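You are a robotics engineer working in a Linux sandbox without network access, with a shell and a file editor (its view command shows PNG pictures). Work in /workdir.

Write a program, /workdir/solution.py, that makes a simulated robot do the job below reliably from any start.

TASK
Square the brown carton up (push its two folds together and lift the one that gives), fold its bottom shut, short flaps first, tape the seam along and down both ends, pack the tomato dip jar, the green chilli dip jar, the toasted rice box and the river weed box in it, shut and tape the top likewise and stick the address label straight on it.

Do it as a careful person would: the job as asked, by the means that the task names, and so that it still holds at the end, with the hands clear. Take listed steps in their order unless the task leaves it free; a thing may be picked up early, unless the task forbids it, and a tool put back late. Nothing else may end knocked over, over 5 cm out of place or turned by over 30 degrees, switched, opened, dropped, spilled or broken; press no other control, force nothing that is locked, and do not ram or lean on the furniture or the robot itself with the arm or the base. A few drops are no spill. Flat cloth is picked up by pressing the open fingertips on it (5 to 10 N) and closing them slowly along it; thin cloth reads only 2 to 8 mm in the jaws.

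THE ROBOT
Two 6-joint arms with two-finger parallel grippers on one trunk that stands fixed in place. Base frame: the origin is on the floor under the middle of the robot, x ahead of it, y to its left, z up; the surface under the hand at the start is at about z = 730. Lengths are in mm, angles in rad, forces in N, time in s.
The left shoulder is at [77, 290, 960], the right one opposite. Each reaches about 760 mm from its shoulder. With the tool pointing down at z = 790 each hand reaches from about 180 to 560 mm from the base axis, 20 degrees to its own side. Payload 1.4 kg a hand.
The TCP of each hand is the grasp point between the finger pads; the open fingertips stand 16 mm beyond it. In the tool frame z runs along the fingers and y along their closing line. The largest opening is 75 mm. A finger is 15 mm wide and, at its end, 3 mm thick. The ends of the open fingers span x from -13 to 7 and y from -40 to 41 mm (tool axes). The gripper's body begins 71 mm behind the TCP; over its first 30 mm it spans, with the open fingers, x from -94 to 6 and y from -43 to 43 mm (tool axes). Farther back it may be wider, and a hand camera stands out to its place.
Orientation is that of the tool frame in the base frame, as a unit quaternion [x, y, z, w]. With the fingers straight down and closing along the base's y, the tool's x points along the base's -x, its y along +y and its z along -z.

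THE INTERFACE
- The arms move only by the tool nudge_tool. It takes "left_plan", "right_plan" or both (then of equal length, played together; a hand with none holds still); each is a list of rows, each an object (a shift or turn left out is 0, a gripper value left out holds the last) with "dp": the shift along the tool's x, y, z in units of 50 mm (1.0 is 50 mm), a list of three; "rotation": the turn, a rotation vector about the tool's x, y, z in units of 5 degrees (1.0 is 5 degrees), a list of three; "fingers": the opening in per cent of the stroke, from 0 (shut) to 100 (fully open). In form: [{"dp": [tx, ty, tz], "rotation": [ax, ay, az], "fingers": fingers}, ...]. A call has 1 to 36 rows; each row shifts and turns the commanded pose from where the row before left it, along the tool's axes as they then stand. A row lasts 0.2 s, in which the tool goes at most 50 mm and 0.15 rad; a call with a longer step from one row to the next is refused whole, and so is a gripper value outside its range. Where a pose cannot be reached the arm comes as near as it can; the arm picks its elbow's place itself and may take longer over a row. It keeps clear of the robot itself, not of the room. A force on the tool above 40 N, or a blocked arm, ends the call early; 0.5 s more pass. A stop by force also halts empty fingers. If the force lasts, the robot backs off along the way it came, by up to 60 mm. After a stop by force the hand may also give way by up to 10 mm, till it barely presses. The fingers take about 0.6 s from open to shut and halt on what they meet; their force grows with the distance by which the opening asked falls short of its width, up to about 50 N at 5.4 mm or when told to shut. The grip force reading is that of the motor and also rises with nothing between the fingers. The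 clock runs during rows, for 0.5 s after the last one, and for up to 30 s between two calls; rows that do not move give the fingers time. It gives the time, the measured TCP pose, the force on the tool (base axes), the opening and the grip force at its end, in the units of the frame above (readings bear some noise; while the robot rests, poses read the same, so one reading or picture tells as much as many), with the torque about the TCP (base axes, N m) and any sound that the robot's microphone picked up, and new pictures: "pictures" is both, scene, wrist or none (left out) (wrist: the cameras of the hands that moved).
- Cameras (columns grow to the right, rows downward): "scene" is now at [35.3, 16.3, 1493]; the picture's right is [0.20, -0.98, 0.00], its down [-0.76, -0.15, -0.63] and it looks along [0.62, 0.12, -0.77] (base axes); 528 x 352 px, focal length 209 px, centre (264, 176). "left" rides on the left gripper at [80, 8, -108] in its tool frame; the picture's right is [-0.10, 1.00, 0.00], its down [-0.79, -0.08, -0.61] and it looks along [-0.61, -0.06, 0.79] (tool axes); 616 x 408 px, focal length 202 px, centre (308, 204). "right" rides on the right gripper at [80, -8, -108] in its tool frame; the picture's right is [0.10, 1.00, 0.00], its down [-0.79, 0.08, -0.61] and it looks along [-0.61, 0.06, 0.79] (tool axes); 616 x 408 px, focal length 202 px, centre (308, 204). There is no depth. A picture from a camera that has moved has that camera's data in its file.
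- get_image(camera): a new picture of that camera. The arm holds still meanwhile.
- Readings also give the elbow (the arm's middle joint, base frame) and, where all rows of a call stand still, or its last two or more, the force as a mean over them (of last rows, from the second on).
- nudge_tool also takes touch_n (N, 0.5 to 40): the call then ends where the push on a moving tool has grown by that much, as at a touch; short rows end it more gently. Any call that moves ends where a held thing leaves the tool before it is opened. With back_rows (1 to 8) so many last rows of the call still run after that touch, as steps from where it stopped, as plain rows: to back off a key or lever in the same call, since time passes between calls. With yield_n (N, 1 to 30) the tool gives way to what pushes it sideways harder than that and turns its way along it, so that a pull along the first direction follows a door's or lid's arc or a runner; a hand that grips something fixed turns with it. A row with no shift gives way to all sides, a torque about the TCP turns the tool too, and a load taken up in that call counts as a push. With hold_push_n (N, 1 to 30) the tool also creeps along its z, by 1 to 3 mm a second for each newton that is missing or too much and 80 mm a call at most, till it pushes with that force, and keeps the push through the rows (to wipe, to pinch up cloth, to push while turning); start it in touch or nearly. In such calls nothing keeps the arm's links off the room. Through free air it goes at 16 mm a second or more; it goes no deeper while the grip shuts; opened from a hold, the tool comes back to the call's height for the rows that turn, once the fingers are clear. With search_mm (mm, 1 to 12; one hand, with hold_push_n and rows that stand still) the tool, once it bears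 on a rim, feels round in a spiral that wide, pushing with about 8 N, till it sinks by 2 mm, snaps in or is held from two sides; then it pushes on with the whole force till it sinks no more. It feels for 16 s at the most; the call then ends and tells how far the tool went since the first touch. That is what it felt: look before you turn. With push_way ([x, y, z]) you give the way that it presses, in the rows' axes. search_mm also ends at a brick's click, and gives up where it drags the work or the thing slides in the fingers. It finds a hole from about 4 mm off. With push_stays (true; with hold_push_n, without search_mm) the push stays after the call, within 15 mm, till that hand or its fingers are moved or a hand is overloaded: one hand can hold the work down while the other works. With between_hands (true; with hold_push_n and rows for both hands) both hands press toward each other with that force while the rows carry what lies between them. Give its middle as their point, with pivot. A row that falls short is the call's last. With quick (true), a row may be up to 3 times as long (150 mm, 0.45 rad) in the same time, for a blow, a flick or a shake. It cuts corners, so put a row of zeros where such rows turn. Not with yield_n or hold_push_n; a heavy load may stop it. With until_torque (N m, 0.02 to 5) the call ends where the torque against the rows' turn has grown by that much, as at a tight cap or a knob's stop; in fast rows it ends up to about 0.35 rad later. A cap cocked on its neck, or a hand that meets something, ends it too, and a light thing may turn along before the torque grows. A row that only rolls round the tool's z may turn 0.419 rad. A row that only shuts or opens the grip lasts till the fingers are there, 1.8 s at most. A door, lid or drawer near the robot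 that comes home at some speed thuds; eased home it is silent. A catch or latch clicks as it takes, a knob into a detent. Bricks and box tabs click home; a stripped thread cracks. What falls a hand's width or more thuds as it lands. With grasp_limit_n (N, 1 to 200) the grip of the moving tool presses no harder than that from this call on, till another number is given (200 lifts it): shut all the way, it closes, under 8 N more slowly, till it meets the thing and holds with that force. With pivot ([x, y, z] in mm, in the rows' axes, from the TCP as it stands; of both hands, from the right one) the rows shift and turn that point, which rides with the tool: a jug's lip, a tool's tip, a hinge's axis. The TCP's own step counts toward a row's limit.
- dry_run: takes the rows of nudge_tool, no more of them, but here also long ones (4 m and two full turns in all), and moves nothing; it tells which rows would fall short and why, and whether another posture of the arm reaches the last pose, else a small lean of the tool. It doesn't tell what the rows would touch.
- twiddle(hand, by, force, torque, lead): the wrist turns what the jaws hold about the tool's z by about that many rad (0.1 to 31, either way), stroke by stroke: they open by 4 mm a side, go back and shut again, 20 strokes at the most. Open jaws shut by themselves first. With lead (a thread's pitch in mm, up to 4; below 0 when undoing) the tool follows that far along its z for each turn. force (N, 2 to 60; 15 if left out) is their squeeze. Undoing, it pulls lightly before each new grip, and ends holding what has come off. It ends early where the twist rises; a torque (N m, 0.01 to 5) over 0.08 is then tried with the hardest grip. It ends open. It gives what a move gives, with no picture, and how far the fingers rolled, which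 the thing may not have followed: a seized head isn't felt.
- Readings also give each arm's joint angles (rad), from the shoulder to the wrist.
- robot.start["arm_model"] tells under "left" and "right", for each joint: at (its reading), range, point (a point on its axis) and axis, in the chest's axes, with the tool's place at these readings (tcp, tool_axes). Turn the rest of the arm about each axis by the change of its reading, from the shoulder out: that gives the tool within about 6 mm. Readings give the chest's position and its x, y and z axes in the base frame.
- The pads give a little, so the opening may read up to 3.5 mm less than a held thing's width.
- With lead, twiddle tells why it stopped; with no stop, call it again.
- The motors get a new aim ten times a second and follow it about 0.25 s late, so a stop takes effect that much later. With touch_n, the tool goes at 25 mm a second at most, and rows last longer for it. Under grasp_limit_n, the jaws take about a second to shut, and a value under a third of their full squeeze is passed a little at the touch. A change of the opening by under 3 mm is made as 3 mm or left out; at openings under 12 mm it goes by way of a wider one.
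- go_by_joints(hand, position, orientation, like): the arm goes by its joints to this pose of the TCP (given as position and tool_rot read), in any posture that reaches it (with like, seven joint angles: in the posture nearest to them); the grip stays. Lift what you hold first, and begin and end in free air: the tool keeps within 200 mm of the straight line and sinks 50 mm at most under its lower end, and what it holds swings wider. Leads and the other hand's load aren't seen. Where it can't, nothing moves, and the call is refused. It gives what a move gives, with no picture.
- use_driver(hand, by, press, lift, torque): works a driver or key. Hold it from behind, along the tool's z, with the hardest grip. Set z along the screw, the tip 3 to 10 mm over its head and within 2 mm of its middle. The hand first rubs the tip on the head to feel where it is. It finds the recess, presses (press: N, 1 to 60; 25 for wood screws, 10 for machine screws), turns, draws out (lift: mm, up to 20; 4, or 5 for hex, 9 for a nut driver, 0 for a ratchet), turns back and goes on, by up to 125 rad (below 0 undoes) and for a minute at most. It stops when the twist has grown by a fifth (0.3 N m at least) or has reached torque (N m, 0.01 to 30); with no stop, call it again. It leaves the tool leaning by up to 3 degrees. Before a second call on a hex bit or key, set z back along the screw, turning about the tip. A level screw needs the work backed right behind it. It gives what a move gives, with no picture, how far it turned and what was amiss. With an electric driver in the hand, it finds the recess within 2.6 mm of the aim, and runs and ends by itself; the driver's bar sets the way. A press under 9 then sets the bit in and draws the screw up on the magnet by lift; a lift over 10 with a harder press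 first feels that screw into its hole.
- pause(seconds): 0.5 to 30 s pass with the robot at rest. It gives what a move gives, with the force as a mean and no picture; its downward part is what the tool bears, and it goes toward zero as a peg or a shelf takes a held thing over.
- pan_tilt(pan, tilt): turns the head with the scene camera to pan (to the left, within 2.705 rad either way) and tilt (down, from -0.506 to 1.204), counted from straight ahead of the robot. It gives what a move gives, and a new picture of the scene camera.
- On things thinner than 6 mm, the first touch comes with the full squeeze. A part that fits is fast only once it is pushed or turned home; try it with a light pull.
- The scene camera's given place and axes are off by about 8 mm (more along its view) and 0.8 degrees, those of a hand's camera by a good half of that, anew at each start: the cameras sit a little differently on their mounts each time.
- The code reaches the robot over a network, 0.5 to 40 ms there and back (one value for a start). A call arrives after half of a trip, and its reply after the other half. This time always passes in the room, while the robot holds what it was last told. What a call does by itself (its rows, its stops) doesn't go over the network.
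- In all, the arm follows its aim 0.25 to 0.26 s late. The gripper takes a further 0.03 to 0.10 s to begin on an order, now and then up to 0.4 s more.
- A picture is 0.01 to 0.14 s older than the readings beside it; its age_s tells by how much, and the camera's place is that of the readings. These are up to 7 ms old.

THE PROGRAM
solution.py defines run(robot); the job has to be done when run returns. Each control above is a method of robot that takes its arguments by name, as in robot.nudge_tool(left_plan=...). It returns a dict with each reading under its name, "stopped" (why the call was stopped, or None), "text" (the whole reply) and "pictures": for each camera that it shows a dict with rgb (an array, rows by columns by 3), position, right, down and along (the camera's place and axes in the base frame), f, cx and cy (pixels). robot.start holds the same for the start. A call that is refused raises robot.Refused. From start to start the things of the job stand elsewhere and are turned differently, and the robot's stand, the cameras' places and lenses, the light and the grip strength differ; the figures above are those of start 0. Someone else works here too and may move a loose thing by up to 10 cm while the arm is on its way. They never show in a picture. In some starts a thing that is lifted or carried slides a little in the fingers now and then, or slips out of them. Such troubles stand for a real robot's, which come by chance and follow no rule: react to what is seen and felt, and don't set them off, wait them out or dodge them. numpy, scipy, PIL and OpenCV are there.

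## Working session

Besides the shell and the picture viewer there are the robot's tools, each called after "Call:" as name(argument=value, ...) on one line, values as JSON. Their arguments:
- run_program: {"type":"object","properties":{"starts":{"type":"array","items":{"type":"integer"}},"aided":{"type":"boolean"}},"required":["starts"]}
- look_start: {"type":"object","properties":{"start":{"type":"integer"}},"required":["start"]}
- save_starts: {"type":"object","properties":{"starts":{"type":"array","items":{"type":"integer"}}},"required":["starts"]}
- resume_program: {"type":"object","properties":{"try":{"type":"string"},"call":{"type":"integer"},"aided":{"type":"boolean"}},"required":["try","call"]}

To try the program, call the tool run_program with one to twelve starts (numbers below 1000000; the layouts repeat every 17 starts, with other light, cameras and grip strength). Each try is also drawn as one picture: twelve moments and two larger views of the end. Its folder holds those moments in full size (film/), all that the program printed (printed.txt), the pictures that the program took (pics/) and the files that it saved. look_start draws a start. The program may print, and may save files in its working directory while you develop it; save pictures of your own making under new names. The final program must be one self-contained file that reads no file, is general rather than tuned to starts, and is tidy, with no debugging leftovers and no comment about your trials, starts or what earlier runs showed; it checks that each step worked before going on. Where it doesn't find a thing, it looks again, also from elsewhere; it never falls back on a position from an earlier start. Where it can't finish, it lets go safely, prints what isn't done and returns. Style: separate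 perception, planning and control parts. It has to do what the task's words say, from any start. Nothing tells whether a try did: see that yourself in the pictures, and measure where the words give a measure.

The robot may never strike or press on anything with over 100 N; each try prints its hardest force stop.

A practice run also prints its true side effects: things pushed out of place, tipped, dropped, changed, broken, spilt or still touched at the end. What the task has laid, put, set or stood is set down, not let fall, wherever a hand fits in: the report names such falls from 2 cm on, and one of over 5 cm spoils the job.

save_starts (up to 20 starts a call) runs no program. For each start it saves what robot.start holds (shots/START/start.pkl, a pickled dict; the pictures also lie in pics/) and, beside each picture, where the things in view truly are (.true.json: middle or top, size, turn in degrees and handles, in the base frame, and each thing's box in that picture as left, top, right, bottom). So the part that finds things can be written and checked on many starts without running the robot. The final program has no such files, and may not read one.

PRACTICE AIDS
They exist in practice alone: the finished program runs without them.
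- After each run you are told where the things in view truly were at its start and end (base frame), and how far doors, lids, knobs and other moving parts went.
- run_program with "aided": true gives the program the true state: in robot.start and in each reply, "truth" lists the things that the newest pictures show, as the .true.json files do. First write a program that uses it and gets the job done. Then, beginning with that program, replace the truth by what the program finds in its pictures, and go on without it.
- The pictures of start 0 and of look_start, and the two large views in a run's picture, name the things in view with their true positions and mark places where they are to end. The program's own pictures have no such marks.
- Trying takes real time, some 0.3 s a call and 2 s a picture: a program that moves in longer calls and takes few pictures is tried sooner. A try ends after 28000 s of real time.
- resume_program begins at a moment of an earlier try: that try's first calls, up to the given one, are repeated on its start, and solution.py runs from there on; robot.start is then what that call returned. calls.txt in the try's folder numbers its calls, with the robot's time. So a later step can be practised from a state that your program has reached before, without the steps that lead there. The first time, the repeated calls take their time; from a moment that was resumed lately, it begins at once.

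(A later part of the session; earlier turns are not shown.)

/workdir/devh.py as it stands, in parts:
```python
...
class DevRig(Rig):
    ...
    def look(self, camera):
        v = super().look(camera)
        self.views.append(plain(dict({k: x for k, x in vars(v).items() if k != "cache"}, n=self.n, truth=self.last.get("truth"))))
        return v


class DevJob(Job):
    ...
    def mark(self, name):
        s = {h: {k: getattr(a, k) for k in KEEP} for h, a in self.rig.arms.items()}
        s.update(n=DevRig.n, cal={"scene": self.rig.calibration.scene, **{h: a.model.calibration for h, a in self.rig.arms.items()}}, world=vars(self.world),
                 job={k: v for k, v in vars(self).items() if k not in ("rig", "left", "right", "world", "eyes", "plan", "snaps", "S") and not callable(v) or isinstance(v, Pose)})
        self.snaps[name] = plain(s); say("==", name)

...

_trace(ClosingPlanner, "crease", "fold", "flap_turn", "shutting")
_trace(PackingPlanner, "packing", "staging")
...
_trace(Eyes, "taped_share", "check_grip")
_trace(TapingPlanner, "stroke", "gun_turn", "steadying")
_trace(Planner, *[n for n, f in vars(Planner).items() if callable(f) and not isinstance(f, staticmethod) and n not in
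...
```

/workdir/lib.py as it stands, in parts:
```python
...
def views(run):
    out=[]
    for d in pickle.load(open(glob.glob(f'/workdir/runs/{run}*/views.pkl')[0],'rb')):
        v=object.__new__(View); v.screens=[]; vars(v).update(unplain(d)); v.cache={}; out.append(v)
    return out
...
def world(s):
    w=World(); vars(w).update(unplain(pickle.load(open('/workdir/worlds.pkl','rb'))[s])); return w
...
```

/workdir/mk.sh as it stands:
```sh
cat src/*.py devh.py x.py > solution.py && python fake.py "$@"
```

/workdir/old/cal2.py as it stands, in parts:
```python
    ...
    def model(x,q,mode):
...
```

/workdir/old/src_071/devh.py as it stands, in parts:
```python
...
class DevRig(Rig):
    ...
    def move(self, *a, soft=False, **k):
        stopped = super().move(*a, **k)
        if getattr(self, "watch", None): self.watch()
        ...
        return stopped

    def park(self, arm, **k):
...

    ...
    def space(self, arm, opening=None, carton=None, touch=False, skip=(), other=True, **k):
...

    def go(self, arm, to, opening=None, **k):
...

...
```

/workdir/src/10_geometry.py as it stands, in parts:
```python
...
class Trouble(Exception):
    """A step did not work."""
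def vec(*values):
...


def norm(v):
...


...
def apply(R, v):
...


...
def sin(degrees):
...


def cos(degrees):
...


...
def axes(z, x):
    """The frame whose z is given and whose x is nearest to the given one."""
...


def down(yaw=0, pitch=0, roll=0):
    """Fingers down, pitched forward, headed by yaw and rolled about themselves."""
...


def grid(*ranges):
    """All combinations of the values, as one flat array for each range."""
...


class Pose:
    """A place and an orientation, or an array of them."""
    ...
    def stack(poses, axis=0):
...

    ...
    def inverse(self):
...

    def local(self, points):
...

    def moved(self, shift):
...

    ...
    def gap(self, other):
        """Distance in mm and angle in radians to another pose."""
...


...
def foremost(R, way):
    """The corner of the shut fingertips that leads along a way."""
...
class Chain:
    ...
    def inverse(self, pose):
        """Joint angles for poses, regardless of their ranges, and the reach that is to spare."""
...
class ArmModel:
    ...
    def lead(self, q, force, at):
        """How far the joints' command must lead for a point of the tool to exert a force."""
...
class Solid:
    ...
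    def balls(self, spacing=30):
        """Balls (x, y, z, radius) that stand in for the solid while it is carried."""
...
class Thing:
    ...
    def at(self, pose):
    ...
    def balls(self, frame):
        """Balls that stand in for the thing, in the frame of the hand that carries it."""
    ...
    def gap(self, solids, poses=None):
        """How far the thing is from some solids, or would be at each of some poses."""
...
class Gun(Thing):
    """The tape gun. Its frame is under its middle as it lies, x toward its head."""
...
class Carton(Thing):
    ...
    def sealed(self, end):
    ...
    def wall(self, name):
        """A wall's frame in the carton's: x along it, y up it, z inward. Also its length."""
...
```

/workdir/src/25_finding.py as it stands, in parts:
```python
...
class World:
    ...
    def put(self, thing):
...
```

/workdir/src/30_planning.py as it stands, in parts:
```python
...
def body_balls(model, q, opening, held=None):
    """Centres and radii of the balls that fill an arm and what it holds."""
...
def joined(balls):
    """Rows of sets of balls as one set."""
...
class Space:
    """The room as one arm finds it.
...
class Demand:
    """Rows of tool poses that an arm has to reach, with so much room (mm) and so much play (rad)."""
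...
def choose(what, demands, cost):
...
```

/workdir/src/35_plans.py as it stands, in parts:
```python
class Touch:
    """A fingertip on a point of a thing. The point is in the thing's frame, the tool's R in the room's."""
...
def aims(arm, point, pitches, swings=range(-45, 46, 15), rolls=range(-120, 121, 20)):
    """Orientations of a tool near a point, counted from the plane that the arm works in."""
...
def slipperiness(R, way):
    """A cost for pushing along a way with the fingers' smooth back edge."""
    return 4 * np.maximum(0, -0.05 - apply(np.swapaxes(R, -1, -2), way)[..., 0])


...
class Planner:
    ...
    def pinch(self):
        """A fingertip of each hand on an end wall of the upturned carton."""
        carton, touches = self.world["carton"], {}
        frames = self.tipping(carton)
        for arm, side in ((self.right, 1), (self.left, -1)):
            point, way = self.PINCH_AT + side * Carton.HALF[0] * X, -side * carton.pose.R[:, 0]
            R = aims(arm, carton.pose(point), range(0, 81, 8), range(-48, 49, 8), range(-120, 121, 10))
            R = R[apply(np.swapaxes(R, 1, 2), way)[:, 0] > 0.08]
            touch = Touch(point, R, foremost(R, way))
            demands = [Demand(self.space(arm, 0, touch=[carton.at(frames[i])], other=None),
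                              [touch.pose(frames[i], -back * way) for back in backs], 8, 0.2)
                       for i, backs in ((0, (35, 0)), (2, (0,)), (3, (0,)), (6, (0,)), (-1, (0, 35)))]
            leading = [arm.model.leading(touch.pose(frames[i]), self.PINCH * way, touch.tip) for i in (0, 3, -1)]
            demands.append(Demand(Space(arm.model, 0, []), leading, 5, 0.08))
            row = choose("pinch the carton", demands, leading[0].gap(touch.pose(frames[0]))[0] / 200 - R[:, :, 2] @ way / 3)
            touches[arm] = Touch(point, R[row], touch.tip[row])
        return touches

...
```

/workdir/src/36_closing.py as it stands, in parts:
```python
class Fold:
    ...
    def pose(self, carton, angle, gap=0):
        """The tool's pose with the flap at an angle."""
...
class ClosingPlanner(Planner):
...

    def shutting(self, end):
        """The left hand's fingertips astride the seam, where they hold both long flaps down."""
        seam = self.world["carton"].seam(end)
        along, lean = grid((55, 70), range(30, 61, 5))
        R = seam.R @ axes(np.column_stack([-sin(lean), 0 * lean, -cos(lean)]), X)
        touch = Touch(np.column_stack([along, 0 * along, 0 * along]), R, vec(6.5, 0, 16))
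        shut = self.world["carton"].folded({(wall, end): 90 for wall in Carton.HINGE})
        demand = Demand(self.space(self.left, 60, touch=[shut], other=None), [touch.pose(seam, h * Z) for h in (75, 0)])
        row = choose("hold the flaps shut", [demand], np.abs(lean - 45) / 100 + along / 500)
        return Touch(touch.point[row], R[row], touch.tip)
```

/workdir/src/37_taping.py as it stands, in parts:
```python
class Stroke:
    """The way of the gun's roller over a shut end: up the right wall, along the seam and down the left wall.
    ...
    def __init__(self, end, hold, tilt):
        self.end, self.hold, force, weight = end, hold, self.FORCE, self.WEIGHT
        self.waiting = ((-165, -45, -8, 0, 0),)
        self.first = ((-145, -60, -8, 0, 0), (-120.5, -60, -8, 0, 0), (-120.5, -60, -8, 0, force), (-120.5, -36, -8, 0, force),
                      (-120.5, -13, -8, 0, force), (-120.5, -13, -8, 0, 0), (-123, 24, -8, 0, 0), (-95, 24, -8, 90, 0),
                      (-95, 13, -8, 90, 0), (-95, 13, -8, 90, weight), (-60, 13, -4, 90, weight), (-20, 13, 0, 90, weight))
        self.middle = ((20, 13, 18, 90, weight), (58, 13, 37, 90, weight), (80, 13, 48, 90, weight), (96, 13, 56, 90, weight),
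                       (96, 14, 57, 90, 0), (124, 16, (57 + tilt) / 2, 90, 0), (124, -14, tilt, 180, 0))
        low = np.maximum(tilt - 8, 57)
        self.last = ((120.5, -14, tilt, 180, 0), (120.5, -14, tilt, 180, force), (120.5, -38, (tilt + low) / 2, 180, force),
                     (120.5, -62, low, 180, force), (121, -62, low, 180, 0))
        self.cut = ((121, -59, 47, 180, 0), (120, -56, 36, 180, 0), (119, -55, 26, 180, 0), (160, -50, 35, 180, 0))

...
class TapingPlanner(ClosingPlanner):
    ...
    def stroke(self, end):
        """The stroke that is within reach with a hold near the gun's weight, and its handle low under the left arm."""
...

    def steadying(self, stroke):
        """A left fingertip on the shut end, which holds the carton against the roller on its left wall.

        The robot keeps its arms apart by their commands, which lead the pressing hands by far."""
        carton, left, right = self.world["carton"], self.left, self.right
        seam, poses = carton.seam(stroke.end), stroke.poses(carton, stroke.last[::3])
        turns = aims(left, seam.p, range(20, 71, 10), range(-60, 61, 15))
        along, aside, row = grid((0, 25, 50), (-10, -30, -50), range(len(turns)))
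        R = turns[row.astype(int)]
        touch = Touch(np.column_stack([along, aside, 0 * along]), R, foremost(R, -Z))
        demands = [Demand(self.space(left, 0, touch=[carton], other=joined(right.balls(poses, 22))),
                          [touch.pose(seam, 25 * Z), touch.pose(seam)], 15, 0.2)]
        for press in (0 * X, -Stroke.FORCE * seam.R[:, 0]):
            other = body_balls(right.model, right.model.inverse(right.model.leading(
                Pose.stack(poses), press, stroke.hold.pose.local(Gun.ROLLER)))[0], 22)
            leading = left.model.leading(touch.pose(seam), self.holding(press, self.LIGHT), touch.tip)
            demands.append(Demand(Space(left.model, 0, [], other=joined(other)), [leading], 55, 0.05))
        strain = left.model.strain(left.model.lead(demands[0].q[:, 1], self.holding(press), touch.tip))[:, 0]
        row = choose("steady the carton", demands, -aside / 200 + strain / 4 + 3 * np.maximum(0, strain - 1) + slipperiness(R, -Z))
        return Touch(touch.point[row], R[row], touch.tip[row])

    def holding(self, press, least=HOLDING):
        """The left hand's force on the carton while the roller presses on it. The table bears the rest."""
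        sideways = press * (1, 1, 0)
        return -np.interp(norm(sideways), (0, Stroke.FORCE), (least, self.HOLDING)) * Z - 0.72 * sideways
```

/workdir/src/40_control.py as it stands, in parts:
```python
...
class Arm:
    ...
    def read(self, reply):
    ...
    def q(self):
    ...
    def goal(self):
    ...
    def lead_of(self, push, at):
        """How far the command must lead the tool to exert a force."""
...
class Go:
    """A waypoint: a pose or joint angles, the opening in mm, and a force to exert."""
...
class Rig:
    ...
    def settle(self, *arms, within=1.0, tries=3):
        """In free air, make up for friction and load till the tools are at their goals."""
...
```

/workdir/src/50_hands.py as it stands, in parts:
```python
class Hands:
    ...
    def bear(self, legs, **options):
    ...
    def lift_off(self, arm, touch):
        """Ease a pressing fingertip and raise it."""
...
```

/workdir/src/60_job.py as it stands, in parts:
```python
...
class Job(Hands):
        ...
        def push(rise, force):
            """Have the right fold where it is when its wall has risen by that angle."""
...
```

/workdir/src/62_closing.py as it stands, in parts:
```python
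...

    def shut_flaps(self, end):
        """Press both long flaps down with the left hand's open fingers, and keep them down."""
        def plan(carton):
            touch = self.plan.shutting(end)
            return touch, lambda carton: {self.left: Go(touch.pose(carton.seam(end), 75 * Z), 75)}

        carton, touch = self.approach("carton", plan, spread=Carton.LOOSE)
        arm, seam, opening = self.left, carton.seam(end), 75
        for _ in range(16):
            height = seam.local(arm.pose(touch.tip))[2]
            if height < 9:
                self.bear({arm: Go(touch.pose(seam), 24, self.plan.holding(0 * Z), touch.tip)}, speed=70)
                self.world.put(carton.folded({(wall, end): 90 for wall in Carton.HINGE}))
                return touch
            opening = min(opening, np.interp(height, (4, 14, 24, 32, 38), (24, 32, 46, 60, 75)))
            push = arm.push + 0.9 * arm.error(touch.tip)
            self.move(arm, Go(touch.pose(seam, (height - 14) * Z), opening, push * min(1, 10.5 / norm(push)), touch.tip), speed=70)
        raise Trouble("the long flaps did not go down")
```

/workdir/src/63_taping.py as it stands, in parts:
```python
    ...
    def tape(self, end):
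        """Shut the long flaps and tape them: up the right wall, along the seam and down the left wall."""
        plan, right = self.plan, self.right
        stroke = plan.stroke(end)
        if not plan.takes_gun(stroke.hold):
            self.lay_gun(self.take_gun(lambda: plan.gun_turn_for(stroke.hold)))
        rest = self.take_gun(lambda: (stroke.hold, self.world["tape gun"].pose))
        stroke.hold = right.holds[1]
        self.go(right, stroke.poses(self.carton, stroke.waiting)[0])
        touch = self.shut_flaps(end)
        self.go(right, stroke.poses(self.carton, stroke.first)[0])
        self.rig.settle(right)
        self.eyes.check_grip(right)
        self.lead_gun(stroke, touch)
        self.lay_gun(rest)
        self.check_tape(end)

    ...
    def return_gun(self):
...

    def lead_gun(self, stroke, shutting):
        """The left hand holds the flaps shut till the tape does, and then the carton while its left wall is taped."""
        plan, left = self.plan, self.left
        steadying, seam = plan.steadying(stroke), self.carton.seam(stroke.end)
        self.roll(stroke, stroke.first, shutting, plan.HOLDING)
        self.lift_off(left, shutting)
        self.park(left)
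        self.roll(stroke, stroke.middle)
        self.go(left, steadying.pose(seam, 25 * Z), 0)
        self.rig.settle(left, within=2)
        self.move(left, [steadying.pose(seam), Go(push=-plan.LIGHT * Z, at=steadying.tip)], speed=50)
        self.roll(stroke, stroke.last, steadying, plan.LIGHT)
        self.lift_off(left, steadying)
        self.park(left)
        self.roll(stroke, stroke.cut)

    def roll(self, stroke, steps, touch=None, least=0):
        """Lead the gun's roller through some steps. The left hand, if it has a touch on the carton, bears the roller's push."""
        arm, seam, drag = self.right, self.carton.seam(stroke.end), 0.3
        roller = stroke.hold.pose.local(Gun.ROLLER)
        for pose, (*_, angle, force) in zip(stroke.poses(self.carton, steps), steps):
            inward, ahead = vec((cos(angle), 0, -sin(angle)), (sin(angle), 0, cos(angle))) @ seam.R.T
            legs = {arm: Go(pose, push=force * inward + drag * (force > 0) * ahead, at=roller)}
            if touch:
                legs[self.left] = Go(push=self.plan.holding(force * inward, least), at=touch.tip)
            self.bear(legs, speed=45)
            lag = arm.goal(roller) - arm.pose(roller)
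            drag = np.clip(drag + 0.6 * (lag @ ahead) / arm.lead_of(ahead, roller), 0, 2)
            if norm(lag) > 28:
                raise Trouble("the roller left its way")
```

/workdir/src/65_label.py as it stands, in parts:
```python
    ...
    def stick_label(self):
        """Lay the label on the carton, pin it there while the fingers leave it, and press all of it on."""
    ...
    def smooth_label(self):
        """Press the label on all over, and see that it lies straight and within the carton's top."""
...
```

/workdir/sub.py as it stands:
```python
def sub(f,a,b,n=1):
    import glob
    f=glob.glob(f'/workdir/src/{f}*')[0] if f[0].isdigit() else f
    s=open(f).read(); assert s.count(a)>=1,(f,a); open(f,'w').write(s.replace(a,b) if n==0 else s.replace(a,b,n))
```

```bash
cd /workdir && cat > /tmp/e.py <<'E'
from sub import sub
sub('35','''    """A cost for pushing along a way with the fingers' smooth back edge."""
    return 4 * np.maximum(0, -0.05 - apply(np.swapaxes(R, -1, -2), way)[..., 0])''','''    """A cost for pushing along a way with so much lean that the fingers' smooth edges touch, and not their pads."""
    x, _, z = np.moveaxis(apply(np.swapaxes(R, -1, -2), way), -1, 0)
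    return 4 * np.maximum(0, -0.05 - x) + 6 * np.maximum(0, x - z + 0.3)''')
sub('35','''            row = choose("pinch the carton", demands, leading[0].gap(touch.pose(frames[0]))[0] / 200 - R[:, :, 2] @ way / 3)''',
'''            row = choose("pinch the carton", demands, leading[0].gap(touch.pose(frames[0]))[0] / 200 + slipperiness(R, way))''')
s=open('src/36_closing.py').read(); s=s[:s.index('\n    def shutting(')]; open('src/36_closing.py','w').write(s)
s=open('src/37_taping.py').read(); a=s.index('    def steadying('); b=s.index('    def holding(')
s=s[:a]+'''    def beside_gun(self, what, touch, opening, cost, stroke, steps, presses):
        """The best of some touches of the left hand on a shut end, while the gun is at some steps.

        The robot keeps its arms apart by their commands, which lead the pressing hands by far."""
        carton, left, right = self.world["carton"].sealed(stroke.end), self.left, self.right
        seam, poses = carton.seam(stroke.end), stroke.poses(carton, steps)
        demands = [Demand(self.space(left, opening, touch=[carton], other=joined(right.balls(poses, 22))),
                          [touch.pose(seam, 25 * Z), touch.pose(seam)], 15, 0.2)]
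        for press, least in presses:
            other = body_balls(right.model, right.model.inverse(right.model.leading(
                Pose.stack(poses), press, stroke.hold.pose.local(Gun.ROLLER)))[0], 22)
            leading = left.model.leading(touch.pose(seam), self.holding(press, least), touch.tip)
            demands.append(Demand(Space(left.model, 0, [], other=joined(other)), [leading], 55, 0.05))
        strain = left.model.strain(left.model.lead(demands[0].q[:, 1], self.holding(press), touch.tip))[:, 0]
        row = choose(what, demands, cost + strain / 4 + 3 * np.maximum(0, strain - 1) + slipperiness(touch.R, -Z))
        return Touch(touch.point[row], touch.R[row], touch.tip[row])

    def shutting(self, stroke):
        """The left hand's fingertips astride the seam, where they hold both long flaps down."""
        seam = self.world["carton"].seam(stroke.end)
        along, lean = grid((55, 70, 85), range(20, 41, 4))
        R = seam.R @ axes(np.column_stack([-sin(lean), 0 * lean, -cos(lean)]), X)
        touch = Touch(np.column_stack([along, 0 * along, 0 * along]), R, np.tile((6.5, 0, 16), (len(R), 1)))
        presses = ((0 * X, self.HOLDING), (-Stroke.WEIGHT * Z, self.HOLDING))
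        return self.beside_gun("hold the flaps shut", touch, 60, along / 500 - lean / 100, stroke, stroke.first[-1:], presses)

    def steadying(self, stroke):
        """A left fingertip on the shut end, which holds the carton against the roller on its left wall."""
        seam = self.world["carton"].seam(stroke.end)
        turns = aims(self.left, seam.p, range(10, 71, 10), range(-60, 61, 15))
        turns = turns[slipperiness(turns, -Z) < 1.5]
        along, aside, row = grid((0, 25, 50), (-10, -30, -50), range(len(turns)))
        R = turns[row.astype(int)]
        touch = Touch(np.column_stack([along, aside, 0 * along]), R, foremost(R, -Z))
        presses = ((0 * X, self.LIGHT), (-Stroke.FORCE * seam.R[:, 0], self.LIGHT))
        return self.beside_gun("steady the carton", touch, 0, -aside / 200, stroke, stroke.last[::3], presses)

'''+s[b:]
open('src/37_taping.py','w').write(s)
sub('37','(-123, 24, -8, 0, 0), (-95, 24, -8, 90, 0),\n                      (-95, 13, -8, 90, 0), (-95, 13, -8, 90, weight),','(-123, 24, -8, 0, 0), (-92, 24, -8, 90, 0),\n                      (-92, 13, -8, 90, 0), (-92, 13, -8, 90, weight),')
sub('62','''    def shut_flaps(self, end):
        """Press both long flaps down with the left hand's open fingers, and keep them down."""
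        def plan(carton):
            touch = self.plan.shutting(end)
''','''    def shut_flaps(self, stroke):
        """Press both long flaps down with the left hand's open fingers, and keep them down."""
        end = stroke.end

        def plan(carton):
            touch = self.plan.shutting(stroke)
''')
sub('63','touch = self.shut_flaps(end)','touch = self.shut_flaps(stroke)')
s=open('src/63_taping.py').read(); a=s.index('    def lead_gun(')
s=s[:a]+'''    def lead_gun(self, stroke, shutting):
        """The left hand holds the flaps shut till the tape does, and then the carton while its left wall is taped."""
        plan, left = self.plan, self.left
        self.roll(stroke, stroke.first, shutting, plan.HOLDING)
        self.lift_off(left, shutting)
        self.park(left)
        self.roll(stroke, stroke.middle)
        steadying, seam = plan.steadying(stroke), self.carton.seam(stroke.end)
        self.go(left, steadying.pose(seam, 25 * Z), 0)
        self.rig.settle(left, within=2)
        self.move(left, [steadying.pose(seam), Go(push=-plan.LIGHT * Z, at=steadying.tip)], speed=50)
        self.roll(stroke, stroke.last, steadying, plan.LIGHT)
        self.lift_off(left, steadying)
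        self.park(left)
        self.roll(stroke, stroke.cut)

    def roll(self, stroke, steps, touch=None, least=0):
        """Lead the gun's roller through some steps. The left hand, if it has a touch on the carton, bears the roller's push.

        If the carton gives way to the roller all the same, the rest of the stroke follows it."""
        arm, drag, given = self.right, 0.3, 0 * X
        roller = stroke.hold.pose.local(Gun.ROLLER)
        for step in steps:
            angle, force = step[3:]
            inward, ahead = vec((cos(angle), 0, -sin(angle)), (sin(angle), 0, cos(angle))) @ self.carton.seam(stroke.end).R.T
            if not force:
                self.world.put(self.carton.at(self.carton.pose.moved(given)))
            legs = {arm: Go(stroke.poses(self.carton, [step])[0], push=force * inward + drag * (force > 0) * ahead, at=roller)}
            if touch:
                legs[self.left] = Go(push=self.plan.holding(force * inward, least), at=touch.tip)
            self.bear(legs, speed=45)
            lag = arm.goal(roller) - arm.pose(roller)
            drag = np.clip(drag + 0.6 * (lag @ ahead) / arm.lead_of(ahead, roller), 0, 2)
            given = inward * (force > 0 and angle != 90) * np.interp(-lag @ inward, (2, 6, 50), (0, 9, 53))
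            if norm(lag + given) > 28:
                raise Trouble("the roller left its way")
'''
open('src/63_taping.py','w').write(s)
E
python3 /tmp/e.py; sed -i 's/_trace(ClosingPlanner, "crease", "fold", "flap_turn", "shutting")/_trace(ClosingPlanner, "crease", "fold", "flap_turn")/; s/_trace(TapingPlanner, "stroke", "gun_turn", "steadying")/_trace(TapingPlanner, "stroke", "gun_turn", "steadying", "shutting")/' devh.py
cat > x.py <<'E'
RESUME=('102_start*','folded2')
def main(j):
    j.tape('top'); j.mark('taped2'); j.stick_label(); j.mark('stuck'); j.smooth_label(); j.mark('label'); j.return_gun(); j.park(j.left,j.right); j.rig.look('scene'); j.mark('end')
E
./mk.sh 2>&1 | tail -3; grep "plan " /tmp/fk/log5.txt | cut -c1-160; grep "plan pinch" runs/098_start5/log.txt
```

```text
5 3s ok calls 1025
[840] plan stroke 0.0s Stroke(Hold(right <[-62. -16.  27.] x[85. -0. 53.] z[ 53.  -0. -85.]> 55) 66.0)
[848] plan shutting 0.0s Touch([70.  0.  0.] z[ 34. -41. -85.] x[-54.  66. -53.])
[907] plan steadying 0.2s Touch([ 50. -50.   0.] z[-15. -88. -45.] x[-99.  16.   1.])
[940] plan label_grip 0.0s Hold(left <[ -0. -57.   3.] x[-100.    0.   -0.] z[  0.  98. -17.]> 30) 22.0
[951] plan dab 0.0s Touch([0. 0. 0.] z[   0.    0. -100.] x[-12.  99.   0.]) <[ 527. -159.  831.] x[-77. -63.   0.] z[  0.   0. 100.]>
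[961] plan dab 0.0s Touch([0. 0. 0.] z[ 17.   4. -98.] x[ 40. -91.   3.]) <[ 544. -180.  831.] x[-77. -63.   0.] z[  0.   0. 100.]> <[ 562. -164.  831.] x[-77. 
[1012] plan gun_turn 0.0s Hold(right <[-48. -16.  27.] x[-87.   0. -50.] z[ 50.   0. -87.]> 55) <[ 558. -438.  730.] x[100.  -2.  -0.] z[  0.   0. 100.]>
[463] plan pinch 0.1s Touch([108.5 -21.  -38. ] z[ 21.  76. -61.] x[15. 59. 79.]) Touch([-108.5  -21.   -38. ] z[ 44. -71. -55.] x[-65. -68.  36.])
```

Call:
resume_program(try="102_start5", call=840, aided=true)

```text
start 5: the program ran to its end; ended at 1167 s after 116 calls; force stops 0; side effects: none; picture: runs/108_start5/film.png
truly, at the start (base frame, mm): brown carton middle [442.0, -131.0, 732.0], turned -83.0 degrees; tomato dip jar middle [474.0, 133.0, 763.0], turned -75.0 degrees; brown carton inside top [400.0, -136.0, 808.0], turned -83.0 degrees; green chilli dip jar middle [381.0, 132.0, 763.0], turned -157.0 degrees; toasted rice box middle [627.0, 25.0, 750.0], turned 73.0 degrees; river weed box middle [582.0, 121.0, 747.0], turned -123.0 degrees; address label middle [736.0, 132.0, 805.0], turned -97.0 degrees; brown carton left bottom flap middle [356.0, -112.0, 738.0], turned to 0.0 degrees (shut 90.0, open 0.0); brown carton front bottom flap middle [356.0, -142.0, 732.0], turned to 0.0 degrees (shut 90.0, open 0.0); brown carton left wall middle [438.0, -101.0, 738.0], turned to 2.0 degrees (shut 90.0, open 0.0); brown carton back bottom flap middle [376.0, -291.0, 741.0], turned to 0.0 degrees (shut 90.0, open 0.0); black die middle [516.0, 440.0, 742.0], turned -90.0 degrees; brass die middle [516.0, 360.0, 742.0], turned -90.0 degrees; brown carton back wall middle [461.0, -280.0, 741.0], turned to 178.0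 degrees (shut 90.0, open 0.0); brown carton left top flap middle [520.0, -91.0, 738.0], turned to 0.0 degrees (shut 90.0, open 0.0); brown carton front top flap middle [528.0, -120.0, 732.0], turned to 0.0 degrees (shut 90.0, open 0.0)
truly, at the end (base frame, mm): brown carton middle [559.0, -111.0, 780.0], turned -50.0 degrees; river weed box middle [488.0, -178.0, 755.0], turned 46.0 degrees; address label middle [736.0, 132.0, 805.0], turned -97.0 degrees; black die middle [516.0, 440.0, 742.0], turned -90.0 degrees; brass die middle [516.0, 360.0, 742.0], turned -90.0 degrees; copper die middle [516.0, 280.0, 742.0], turned -90.0 degrees
truly, parts that move: brown carton left bottom flap turns from 90 (shut) to 0 (open) degrees: 0 at the start, 0 to 0 on the way, 0 at the end; brown carton front bottom flap turns from 90 (shut) to 0 (open) degrees: 0 at the start, 0 to 0 on the way, 0 at the end; brown carton left wall turns from 90 (shut) to 0 (open) degrees: 2 at the start, 2 to 88.6 on the way, 88.6 at the end; brown carton back bottom flap turns from 90 (shut) to 0 (open) degrees: 0 at the start, 0 to 90 on the way, 90 at the end; brown carton back wall turns from 90 (shut) to 0 (open) degrees: 178 at the start, 91.4 to 178 on the way, 91.4 at the end; brown carton left top flap turns from 90 (shut) to 0 (open) degrees: 0 at the start, 0 to 90 on the way, 89.9 at the end; brown carton front top flap turns from 90 (shut) to 0 (open) degrees: 0 at the start, 0 to 90.3 on the way, 90.2 at the end; brown carton back top flap turns from 90 (shut) to 0 (open) degrees: 47.7 at the start, 47.7 to 90.3 on the way, 90.2 at the end
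[956] !! TypeError("can't multiply sequence by non-int of type 'numpy.bool'") tape:2852 check_tape:2862
calls 956
```

```bash
cd /workdir && grep ">>\|STOP\|==\|taped_share\|check_grip" runs/108_start5/log.txt | cut -c1-100 | tr '\n' ';'; echo; awk '/plan steadying/{f=1} f{n++} n>0 && n<48{print}' runs/108_start5/log.txt | cut -c1-200 | sed 's/  */ /g' | awk 'NR%2==0 || /heard/'; python3 -c "
from lib import *
v=views('108')[-1]; cv2.imwrite('pics/a.png',cv2.resize(v.rgb[60:260,130:400,::-1],None,fx=3,fy=3,interpolation=cv2.INTER_CUBIC))"
```

```text
[876] plan check_grip 0.0s True;[886]    >> heard: rip;[889]    >> heard: rip;[890]    >> heard: snap, rip;[891]    >> heard: rip;[900]    >> heard: rip;[904]    >> heard: rip;[905]    >> heard: rip;[906]    >> heard: rip;[914]    >> heard: rip;[915]    >> heard: rip, rip;[916]    >> heard: rip;[917]    >> heard: rip;[930]    >> heard: rip;[933]    >> heard: rip;[934]    >> heard: snap, rip;[946]    >> heard: snap;[956] plan taped_share 0.0s 1.0;
[923] L [489. -90. 855.] lag[ 2. -1. 2.] w0.0
[926] L [490. -92. 830.] lag[0. 0. 3.] p[ 0. 0. -2.] F[1. 1. 2.] w0.0 R [325. 67. 931.] lag[ 2. 1. -7.] w21.8
[928] L [492. -92. 831.] lag[-1. -0. 1.] p[-1. 1. -4.] F[ 1. -1. 5.] w0.0 R [325. 66. 930.] lag[ 2. 2. -5.] p[ 1. -1. -0.] F[-2. 3. -4.] w21.8
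[930] >> heard: rip
[931] L [493. -92. 833.] lag[-3. -0. -1.] p[-2. 3. -8.] F[ 2. -2. 9.] w0.0 R [324. 68. 927.] lag[ 3. 1. -3.] p[ 3. -4. -0.] F[-4. 4. -3.] w21.8 J0.13@4
[933] >> heard: rip
[934] >> heard: snap, rip
[935] L [493. -91. 832.] lag[-2. -1. -0.] p[-2. 2. -8.] F[ 0. -2. 10.] w0.0 R [333. 55. 901.] lag[ 5. -0. -3.] p[ 3. -3. -0.] F[-2. 3. -5.] w21.8 J0.13@4
[937] L [490. -91. 831.] lag[-0. -1. 2.] p[-1. 1. -4.] F[-0. -1. 3.] w0.0 R [335. 54. 902.] lag[ 2. 2. -4.] p[ 1. -1. -0.] F[-2. 2. -5.] w21.8
[939] L [489. -91. 830.] lag[ 1. 1. -1.] w0.0
[941] L [236. 431. 985.] lag[-1. 0. -0.] w0.0
[943] R [376. 8. 954.] lag[ 0. 0. -4.] w21.8
[945] R [353. 34. 963.] lag[-0. 2. -6.] w21.8
[946] >> heard: snap
[946] R [ 520. -530. 928.] lag[-1. 2. -3.] w21.8
[949] R [ 533. -506. 775.] lag[-0. 1. -1.] w21.8
[951] R [ 535. -506. 744.] lag[-2. 0. -0.] w21.8
[953] R [ 500. -527. 796.] lag[ 3. -4. 6.] w54.8
[955] R [ 134. -568. 984.] lag[-2. 3. 1.] w54.8
[956] Traceback (most recent call last):
 try: main(j)
 File "solution.py", line 3176, in main
 ~~~~~~^^^^^^^
 self.check_tape(end)
```

View /workdir/pics/a.png

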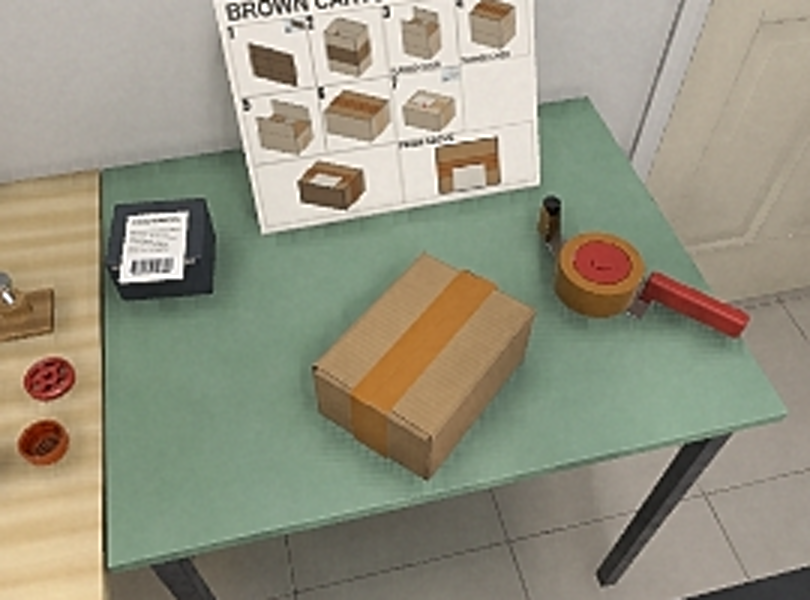

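```bash
cd /workdir && ls runs | grep "^05[3-7]\|^04[5-9]\|^05[0-2]" | tr '\n' ' '; for r in runs/04[5-9]* runs/05[0-7]*; do f=$r/log.txt; [ -f $f ] || f=$r/printed.txt; grep -H -B2 -A1 "snap" $f | cut -c6-250 | sed 's/  */ /g' | tail -4; done 2>/dev/null | tail -30
```

```text
045_start5 046_start5 047_start5 048_start5 049_start5 050_start5 051_start5 052_start5 053_start5 054_start5 055_start5 056_start5 057_start5 050_start5/printed.txt-[364] (119, -52, 48) roller [115.6 -9.9 -52.6] tilt 47 F [ 1.9 -0.8 -0.1] side [ 1.1 -0.2 6.6]
050_start5/printed.txt-[365] (122, -52, 38) roller [118.5 -13.6 -46.5] tilt 37 F [ 0.6 0.9 -1.1] side [1.2 2.5 7.1]
050_start5/printed.txt: >> heard: snap
050_start5/printed.txt-[366] (125, -52, 28) roller [120.8 -18. -45.4] tilt 27 F [ 1.8 -0.8 0.5] side [1.5 6.6 8.6]
054_start5/printed.txt-[355] (118, -55, 35) roller [118.3 -1.7 -55.2] tilt 35 yaw -0 roll -1 drag 0.2
054_start5/printed.txt-[356] (118, -55, 27) roller [120.5 -2.9 -53.7] tilt 27 yaw -0 roll -1 drag 0.5
054_start5/printed.txt: >> heard: snap
054_start5/printed.txt- anchor right 0.7
056_start5/printed.txt- STOP stopped in row 10 (right hand): the arm was blocked; the commanded pose is now the measured one
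056_start5/printed.txt-[379] (-30, 60, 10) roller [-22.6 31. 33.4] tilt 8 yaw -0 roll 6 drag 0.1
056_start5/printed.txt: >> heard: snap
056_start5/printed.txt-[381] (-30, 120, 10) roller [-33.6 -23.3 160.5] tilt 12 yaw 1 roll -8 drag 0.3
```

```bash
cd /workdir && cat > /tmp/e.py <<'E'
from sub import sub
sub('63','* (shares[0] > 0.92):','* bool(shares[0] > 0.92):')
sub('37','''                     (120.5, -62, low, 180, force), (121, -62, low, 180, 0))
        self.cut = ((121, -59, 47, 180, 0), (120, -56, 36, 180, 0), (119, -55, 26, 180, 0), (160, -50, 35, 180, 0))''',
'''                     (120.5, -62, low, 180, force), (120.5, -62, 45, 180, 4), (124, -62, 36, 180, 4), (127, -62, 28, 180, 4),
                     (127, -62, 28, 180, 0))
        self.cut = ((160, -50, 35, 180, 0),)''')
sub('37','stroke, stroke.last[::3], presses)','stroke, stroke.last[1::2], presses)')
sub('37','grid((0, 25, 50), (-10, -30, -50)','grid((-25, 0, 25, 50), (-10, -30, -50)')
E
python3 /tmp/e.py; ./mk.sh 2>&1 | tail -3; grep "plan st" /tmp/fk/log5.txt | cut -c1-160
```

```text
5 4s ok calls 1025
[840] plan stroke 0.0s Stroke(Hold(right <[-62. -16.  27.] x[85. -0. 53.] z[ 53.  -0. -85.]> 55) 66.0)
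[907] plan steadying 0.4s Touch([ 50. -50.   0.] z[-15. -88. -45.] x[-99.  16.   1.])
```

Call:
resume_program(try="102_start5", call=840, aided=true)

```text
start 5: the program ran to its end; ended at 1314 s after 254 calls; force stops 0; side effects: none; picture: runs/109_start5/film.png
truly, at the start (base frame, mm): brown carton middle [442.0, -131.0, 732.0], turned -83.0 degrees; tomato dip jar middle [474.0, 133.0, 763.0], turned -75.0 degrees; brown carton inside top [400.0, -136.0, 808.0], turned -83.0 degrees; green chilli dip jar middle [381.0, 132.0, 763.0], turned -157.0 degrees; toasted rice box middle [627.0, 25.0, 750.0], turned 73.0 degrees; river weed box middle [582.0, 121.0, 747.0], turned -123.0 degrees; address label middle [736.0, 132.0, 805.0], turned -97.0 degrees; brown carton left bottom flap middle [356.0, -112.0, 738.0], turned to 0.0 degrees (shut 90.0, open 0.0); brown carton front bottom flap middle [356.0, -142.0, 732.0], turned to 0.0 degrees (shut 90.0, open 0.0); brown carton left wall middle [438.0, -101.0, 738.0], turned to 2.0 degrees (shut 90.0, open 0.0); brown carton back bottom flap middle [376.0, -291.0, 741.0], turned to 0.0 degrees (shut 90.0, open 0.0); black die middle [516.0, 440.0, 742.0], turned -90.0 degrees; brass die middle [516.0, 360.0, 742.0], turned -90.0 degrees; brown carton back wall middle [461.0, -280.0, 741.0], turned to 178.0 degrees (shut 90.0, open 0.0); brown carton left top flap middle [520.0, -91.0, 738.0], turned to 0.0 degrees (shut 90.0, open 0.0); brown carton front top flap middle [528.0, -120.0, 732.0], turned to 0.0 degrees (shut 90.0, open 0.0)
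truly, at the end (base frame, mm): brown carton middle [567.0, -105.0, 780.0], turned -44.0 degrees; address label middle [536.0, -140.0, 830.0], turned -134.0 degrees; black die middle [516.0, 440.0, 742.0], turned -90.0 degrees; brass die middle [516.0, 360.0, 742.0], turned -90.0 degrees; copper die middle [516.0, 280.0, 742.0], turned -90.0 degrees
truly, parts that move: brown carton left bottom flap turns from 90 (shut) to 0 (open) degrees: 0 at the start, 0 to 0 on the way, 0 at the end; brown carton front bottom flap turns from 90 (shut) to 0 (open) degrees: 0 at the start, 0 to 0 on the way, 0 at the end; brown carton left wall turns from 90 (shut) to 0 (open) degrees: 2 at the start, 2 to 88.6 on the way, 88.5 at the end; brown carton back bottom flap turns from 90 (shut) to 0 (open) degrees: 0 at the start, 0 to 90 on the way, 90 at the end; brown carton back wall turns from 90 (shut) to 0 (open) degrees: 178 at the start, 91.4 to 178 on the way, 91.5 at the end; brown carton left top flap turns from 90 (shut) to 0 (open) degrees: 0 at the start, 0 to 90 on the way, 89.8 at the end; brown carton front top flap turns from 90 (shut) to 0 (open) degrees: 0 at the start, 0 to 90.3 on the way, 90.1 at the end; brown carton back top flap turns from 90 (shut) to 0 (open) degrees: 47.7 at the start, 47.7 to 90.3 on the way, 89.8 at the end
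[967] == taped2
[1009] == stuck
[1070] == label
[1094] == end
calls 1094
```

```bash
cd /workdir && awk -F'[][]' '$2>=933 && $2<=953' runs/109_start5/log.txt | cut -c1-200 | sed 's/  */ /g' | sed 's/ L \[.*w0.0 R/ R/'; awk -F'[][]' '$2>953' runs/109_start5/log.txt | grep ">>\|STOP\|==\|plan\|find" | cut -c1-200| sed 's/  */ /g'
```

```text
[933] R [327. 67. 927.] lag[ 1. 0. -5.] p[ 2. -3. -0.] F[-3. 4. -4.] w21.8 J0.11@4
[934] R [326. 66. 925.] lag[ 2. 1. -3.] p[ 3. -4. -1.] F[-5. 6. -5.] w21.8 J0.13@4
[935] R [326. 62. 923.] lag[ 2. 5. -1.] p[ 3. -4. -1.] F[-3. 3. -4.] w21.8 J0.13@4
[936] >> heard: rip
[936] R [329. 58. 911.] lag[ 4. 4. -1.] p[ 3. -4. -1.] F[-5. 4. -4.] w21.8 J0.13@4
[937] >> heard: snap, rip
[937] R [333. 50. 894.] lag[5. 5. 2.] p[ 3. -4. -1.] F[-5. 3. -4.] w21.8 J0.14@4
[938] R [359. 25. 924.] lag[1. 4. 2.] p[ 3. -3. -1.] F[-2. 3. -5.] w21.8 J0.12@4
[939] >> heard: snap
[939] R [371. 6. 943.] lag[ 3. 6. -2.] p[ 3. -3. -1.] F[-2. 3. -3.] w21.8 J0.11@4
[940] R [386. -6. 960.] lag[ 2. 0. -9.] p[ 3. -3. -1.] F[-3. 5. -1.] w21.8
[941] R [389. -7. 961.] lag[ 1. -1. -9.] p[ 2. -2. -1.] F[-3. 1. -3.] w21.8
[942] R [390. -7. 961.] lag[ 0. -2. -10.] p[ 1. -1. -0.] F[-1. 2. -3.] w21.8
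[943] R [391. -8. 959.] lag[ 1. -2. -7.] w21.8
[944] L [488. -93. 834.] lag[-1. 0. -4.] w0.0
[945] L [487. -93. 853.] lag[-0. 0. 8.] w0.0
[946] L [242. 433. 989.] lag[-7. -1. -4.] w0.0
[948] R [356. 28. 960.] lag[ 1. 4. -5.] w21.8
[949] R [ 542. -512. 963.] lag[ 0. 0. -8.] w21.8
[950] R [ 536. -506. 781.] lag[-1. 1. -8.] w21.8
[952] R [ 536. -504. 774.] lag[-1. -1. -1.] w21.8
[953] R [ 536. -504. 774.] lag[-1. -1. -1.] w21.8
[959] find ['right'] tape g [ 567. -456. 730.] yaw 45 | moved [3. 2. 0.] | TRUE [([575.0, -452.0, 759.0], 45.0, 0)]
[961] plan taped_share 0.0s 1.0
[963] plan taped_share 0.0s 1.0
[966] plan taped_share 0.0s 1.0
[967] == taped2
[967] plan label_grip 0.0s Hold(left <[ -0. -57. 3.] x[100. -0. -0.] z[ 0. 98. -17.]> 30) 22.0
[969] find ['left'] addres [725. 131. 805.] yaw -97 | moved [-5. 0. -0.] | TRUE [([736.0, 132.0, 805.0], -97.0, 0)]
[988] plan check_grip 0.0s False
[989] find [] None | moved None | TRUE [([525.0, -143.0, 892.0], -141.0, 36)]
[991] find ['left'] carton [ 506. -161. 778.] yaw -44 Y[ 1. 0. 100.] sh 90 Fb=90 Ft=90 Rb=90 Rt=90 Bb=90 Bt=90 Lb=90 Lt=90 | moved [8. 6. 0.] | TRUE carton [ 512. -160. 780.] yaw -44 Y[ 0. 0. 
[996] plan dab 0.0s Touch([0. 0. 0.] z[ 0. 0. -100.] x[-13. 99. 0.]) <[ 537. -152. 827.] x[-70. -71. 0.] z[ 0. 0. 100.]>
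[1009] == stuck
[1009] plan dab 0.1s Touch([0. 0. 0.] z[ 17. 4. -98.] x[ 41. -91. 3.]) <[ 556. -171. 827.] x[-70. -71. 0.] z[ 0. 0. 100.]> <[ 573. -153. 827.] x[-70. -71. 0.] z[ 0. 0. 100.]> <[ 539. -
[1069] find [] carton [ 507. -161. 778.] yaw -44 Y[ 1. 0. 100.] sh 90 Fb=90 Ft=90 Rb=90 Rt=90 Bb=90 Bt=90 Lb=90 Lt=90 | moved [ 1. -0. 0.] | TRUE None
[1070] == label
[1070] plan gun_turn 0.0s Hold(right <[-48. -16. 27.] x[-87. 0. -50.] z[ 50. 0. -87.]> 55) <[ 558. -438. 730.] x[100. -2. -0.] z[ 0. 0. 100.]>
[1073] find ['right'] tape g [ 567. -454. 730.] yaw 46 | moved [-1. 2. -0.] | TRUE [([575.0, -452.0, 759.0], 45.0, 0)]
[1091] find ['right'] tape g [ 558. -440. 730.] yaw -2 | moved [ 0. -2. 0.] | TRUE [([567.0, -438.0, 759.0], -2.0, 0)]
[1094] == end
```

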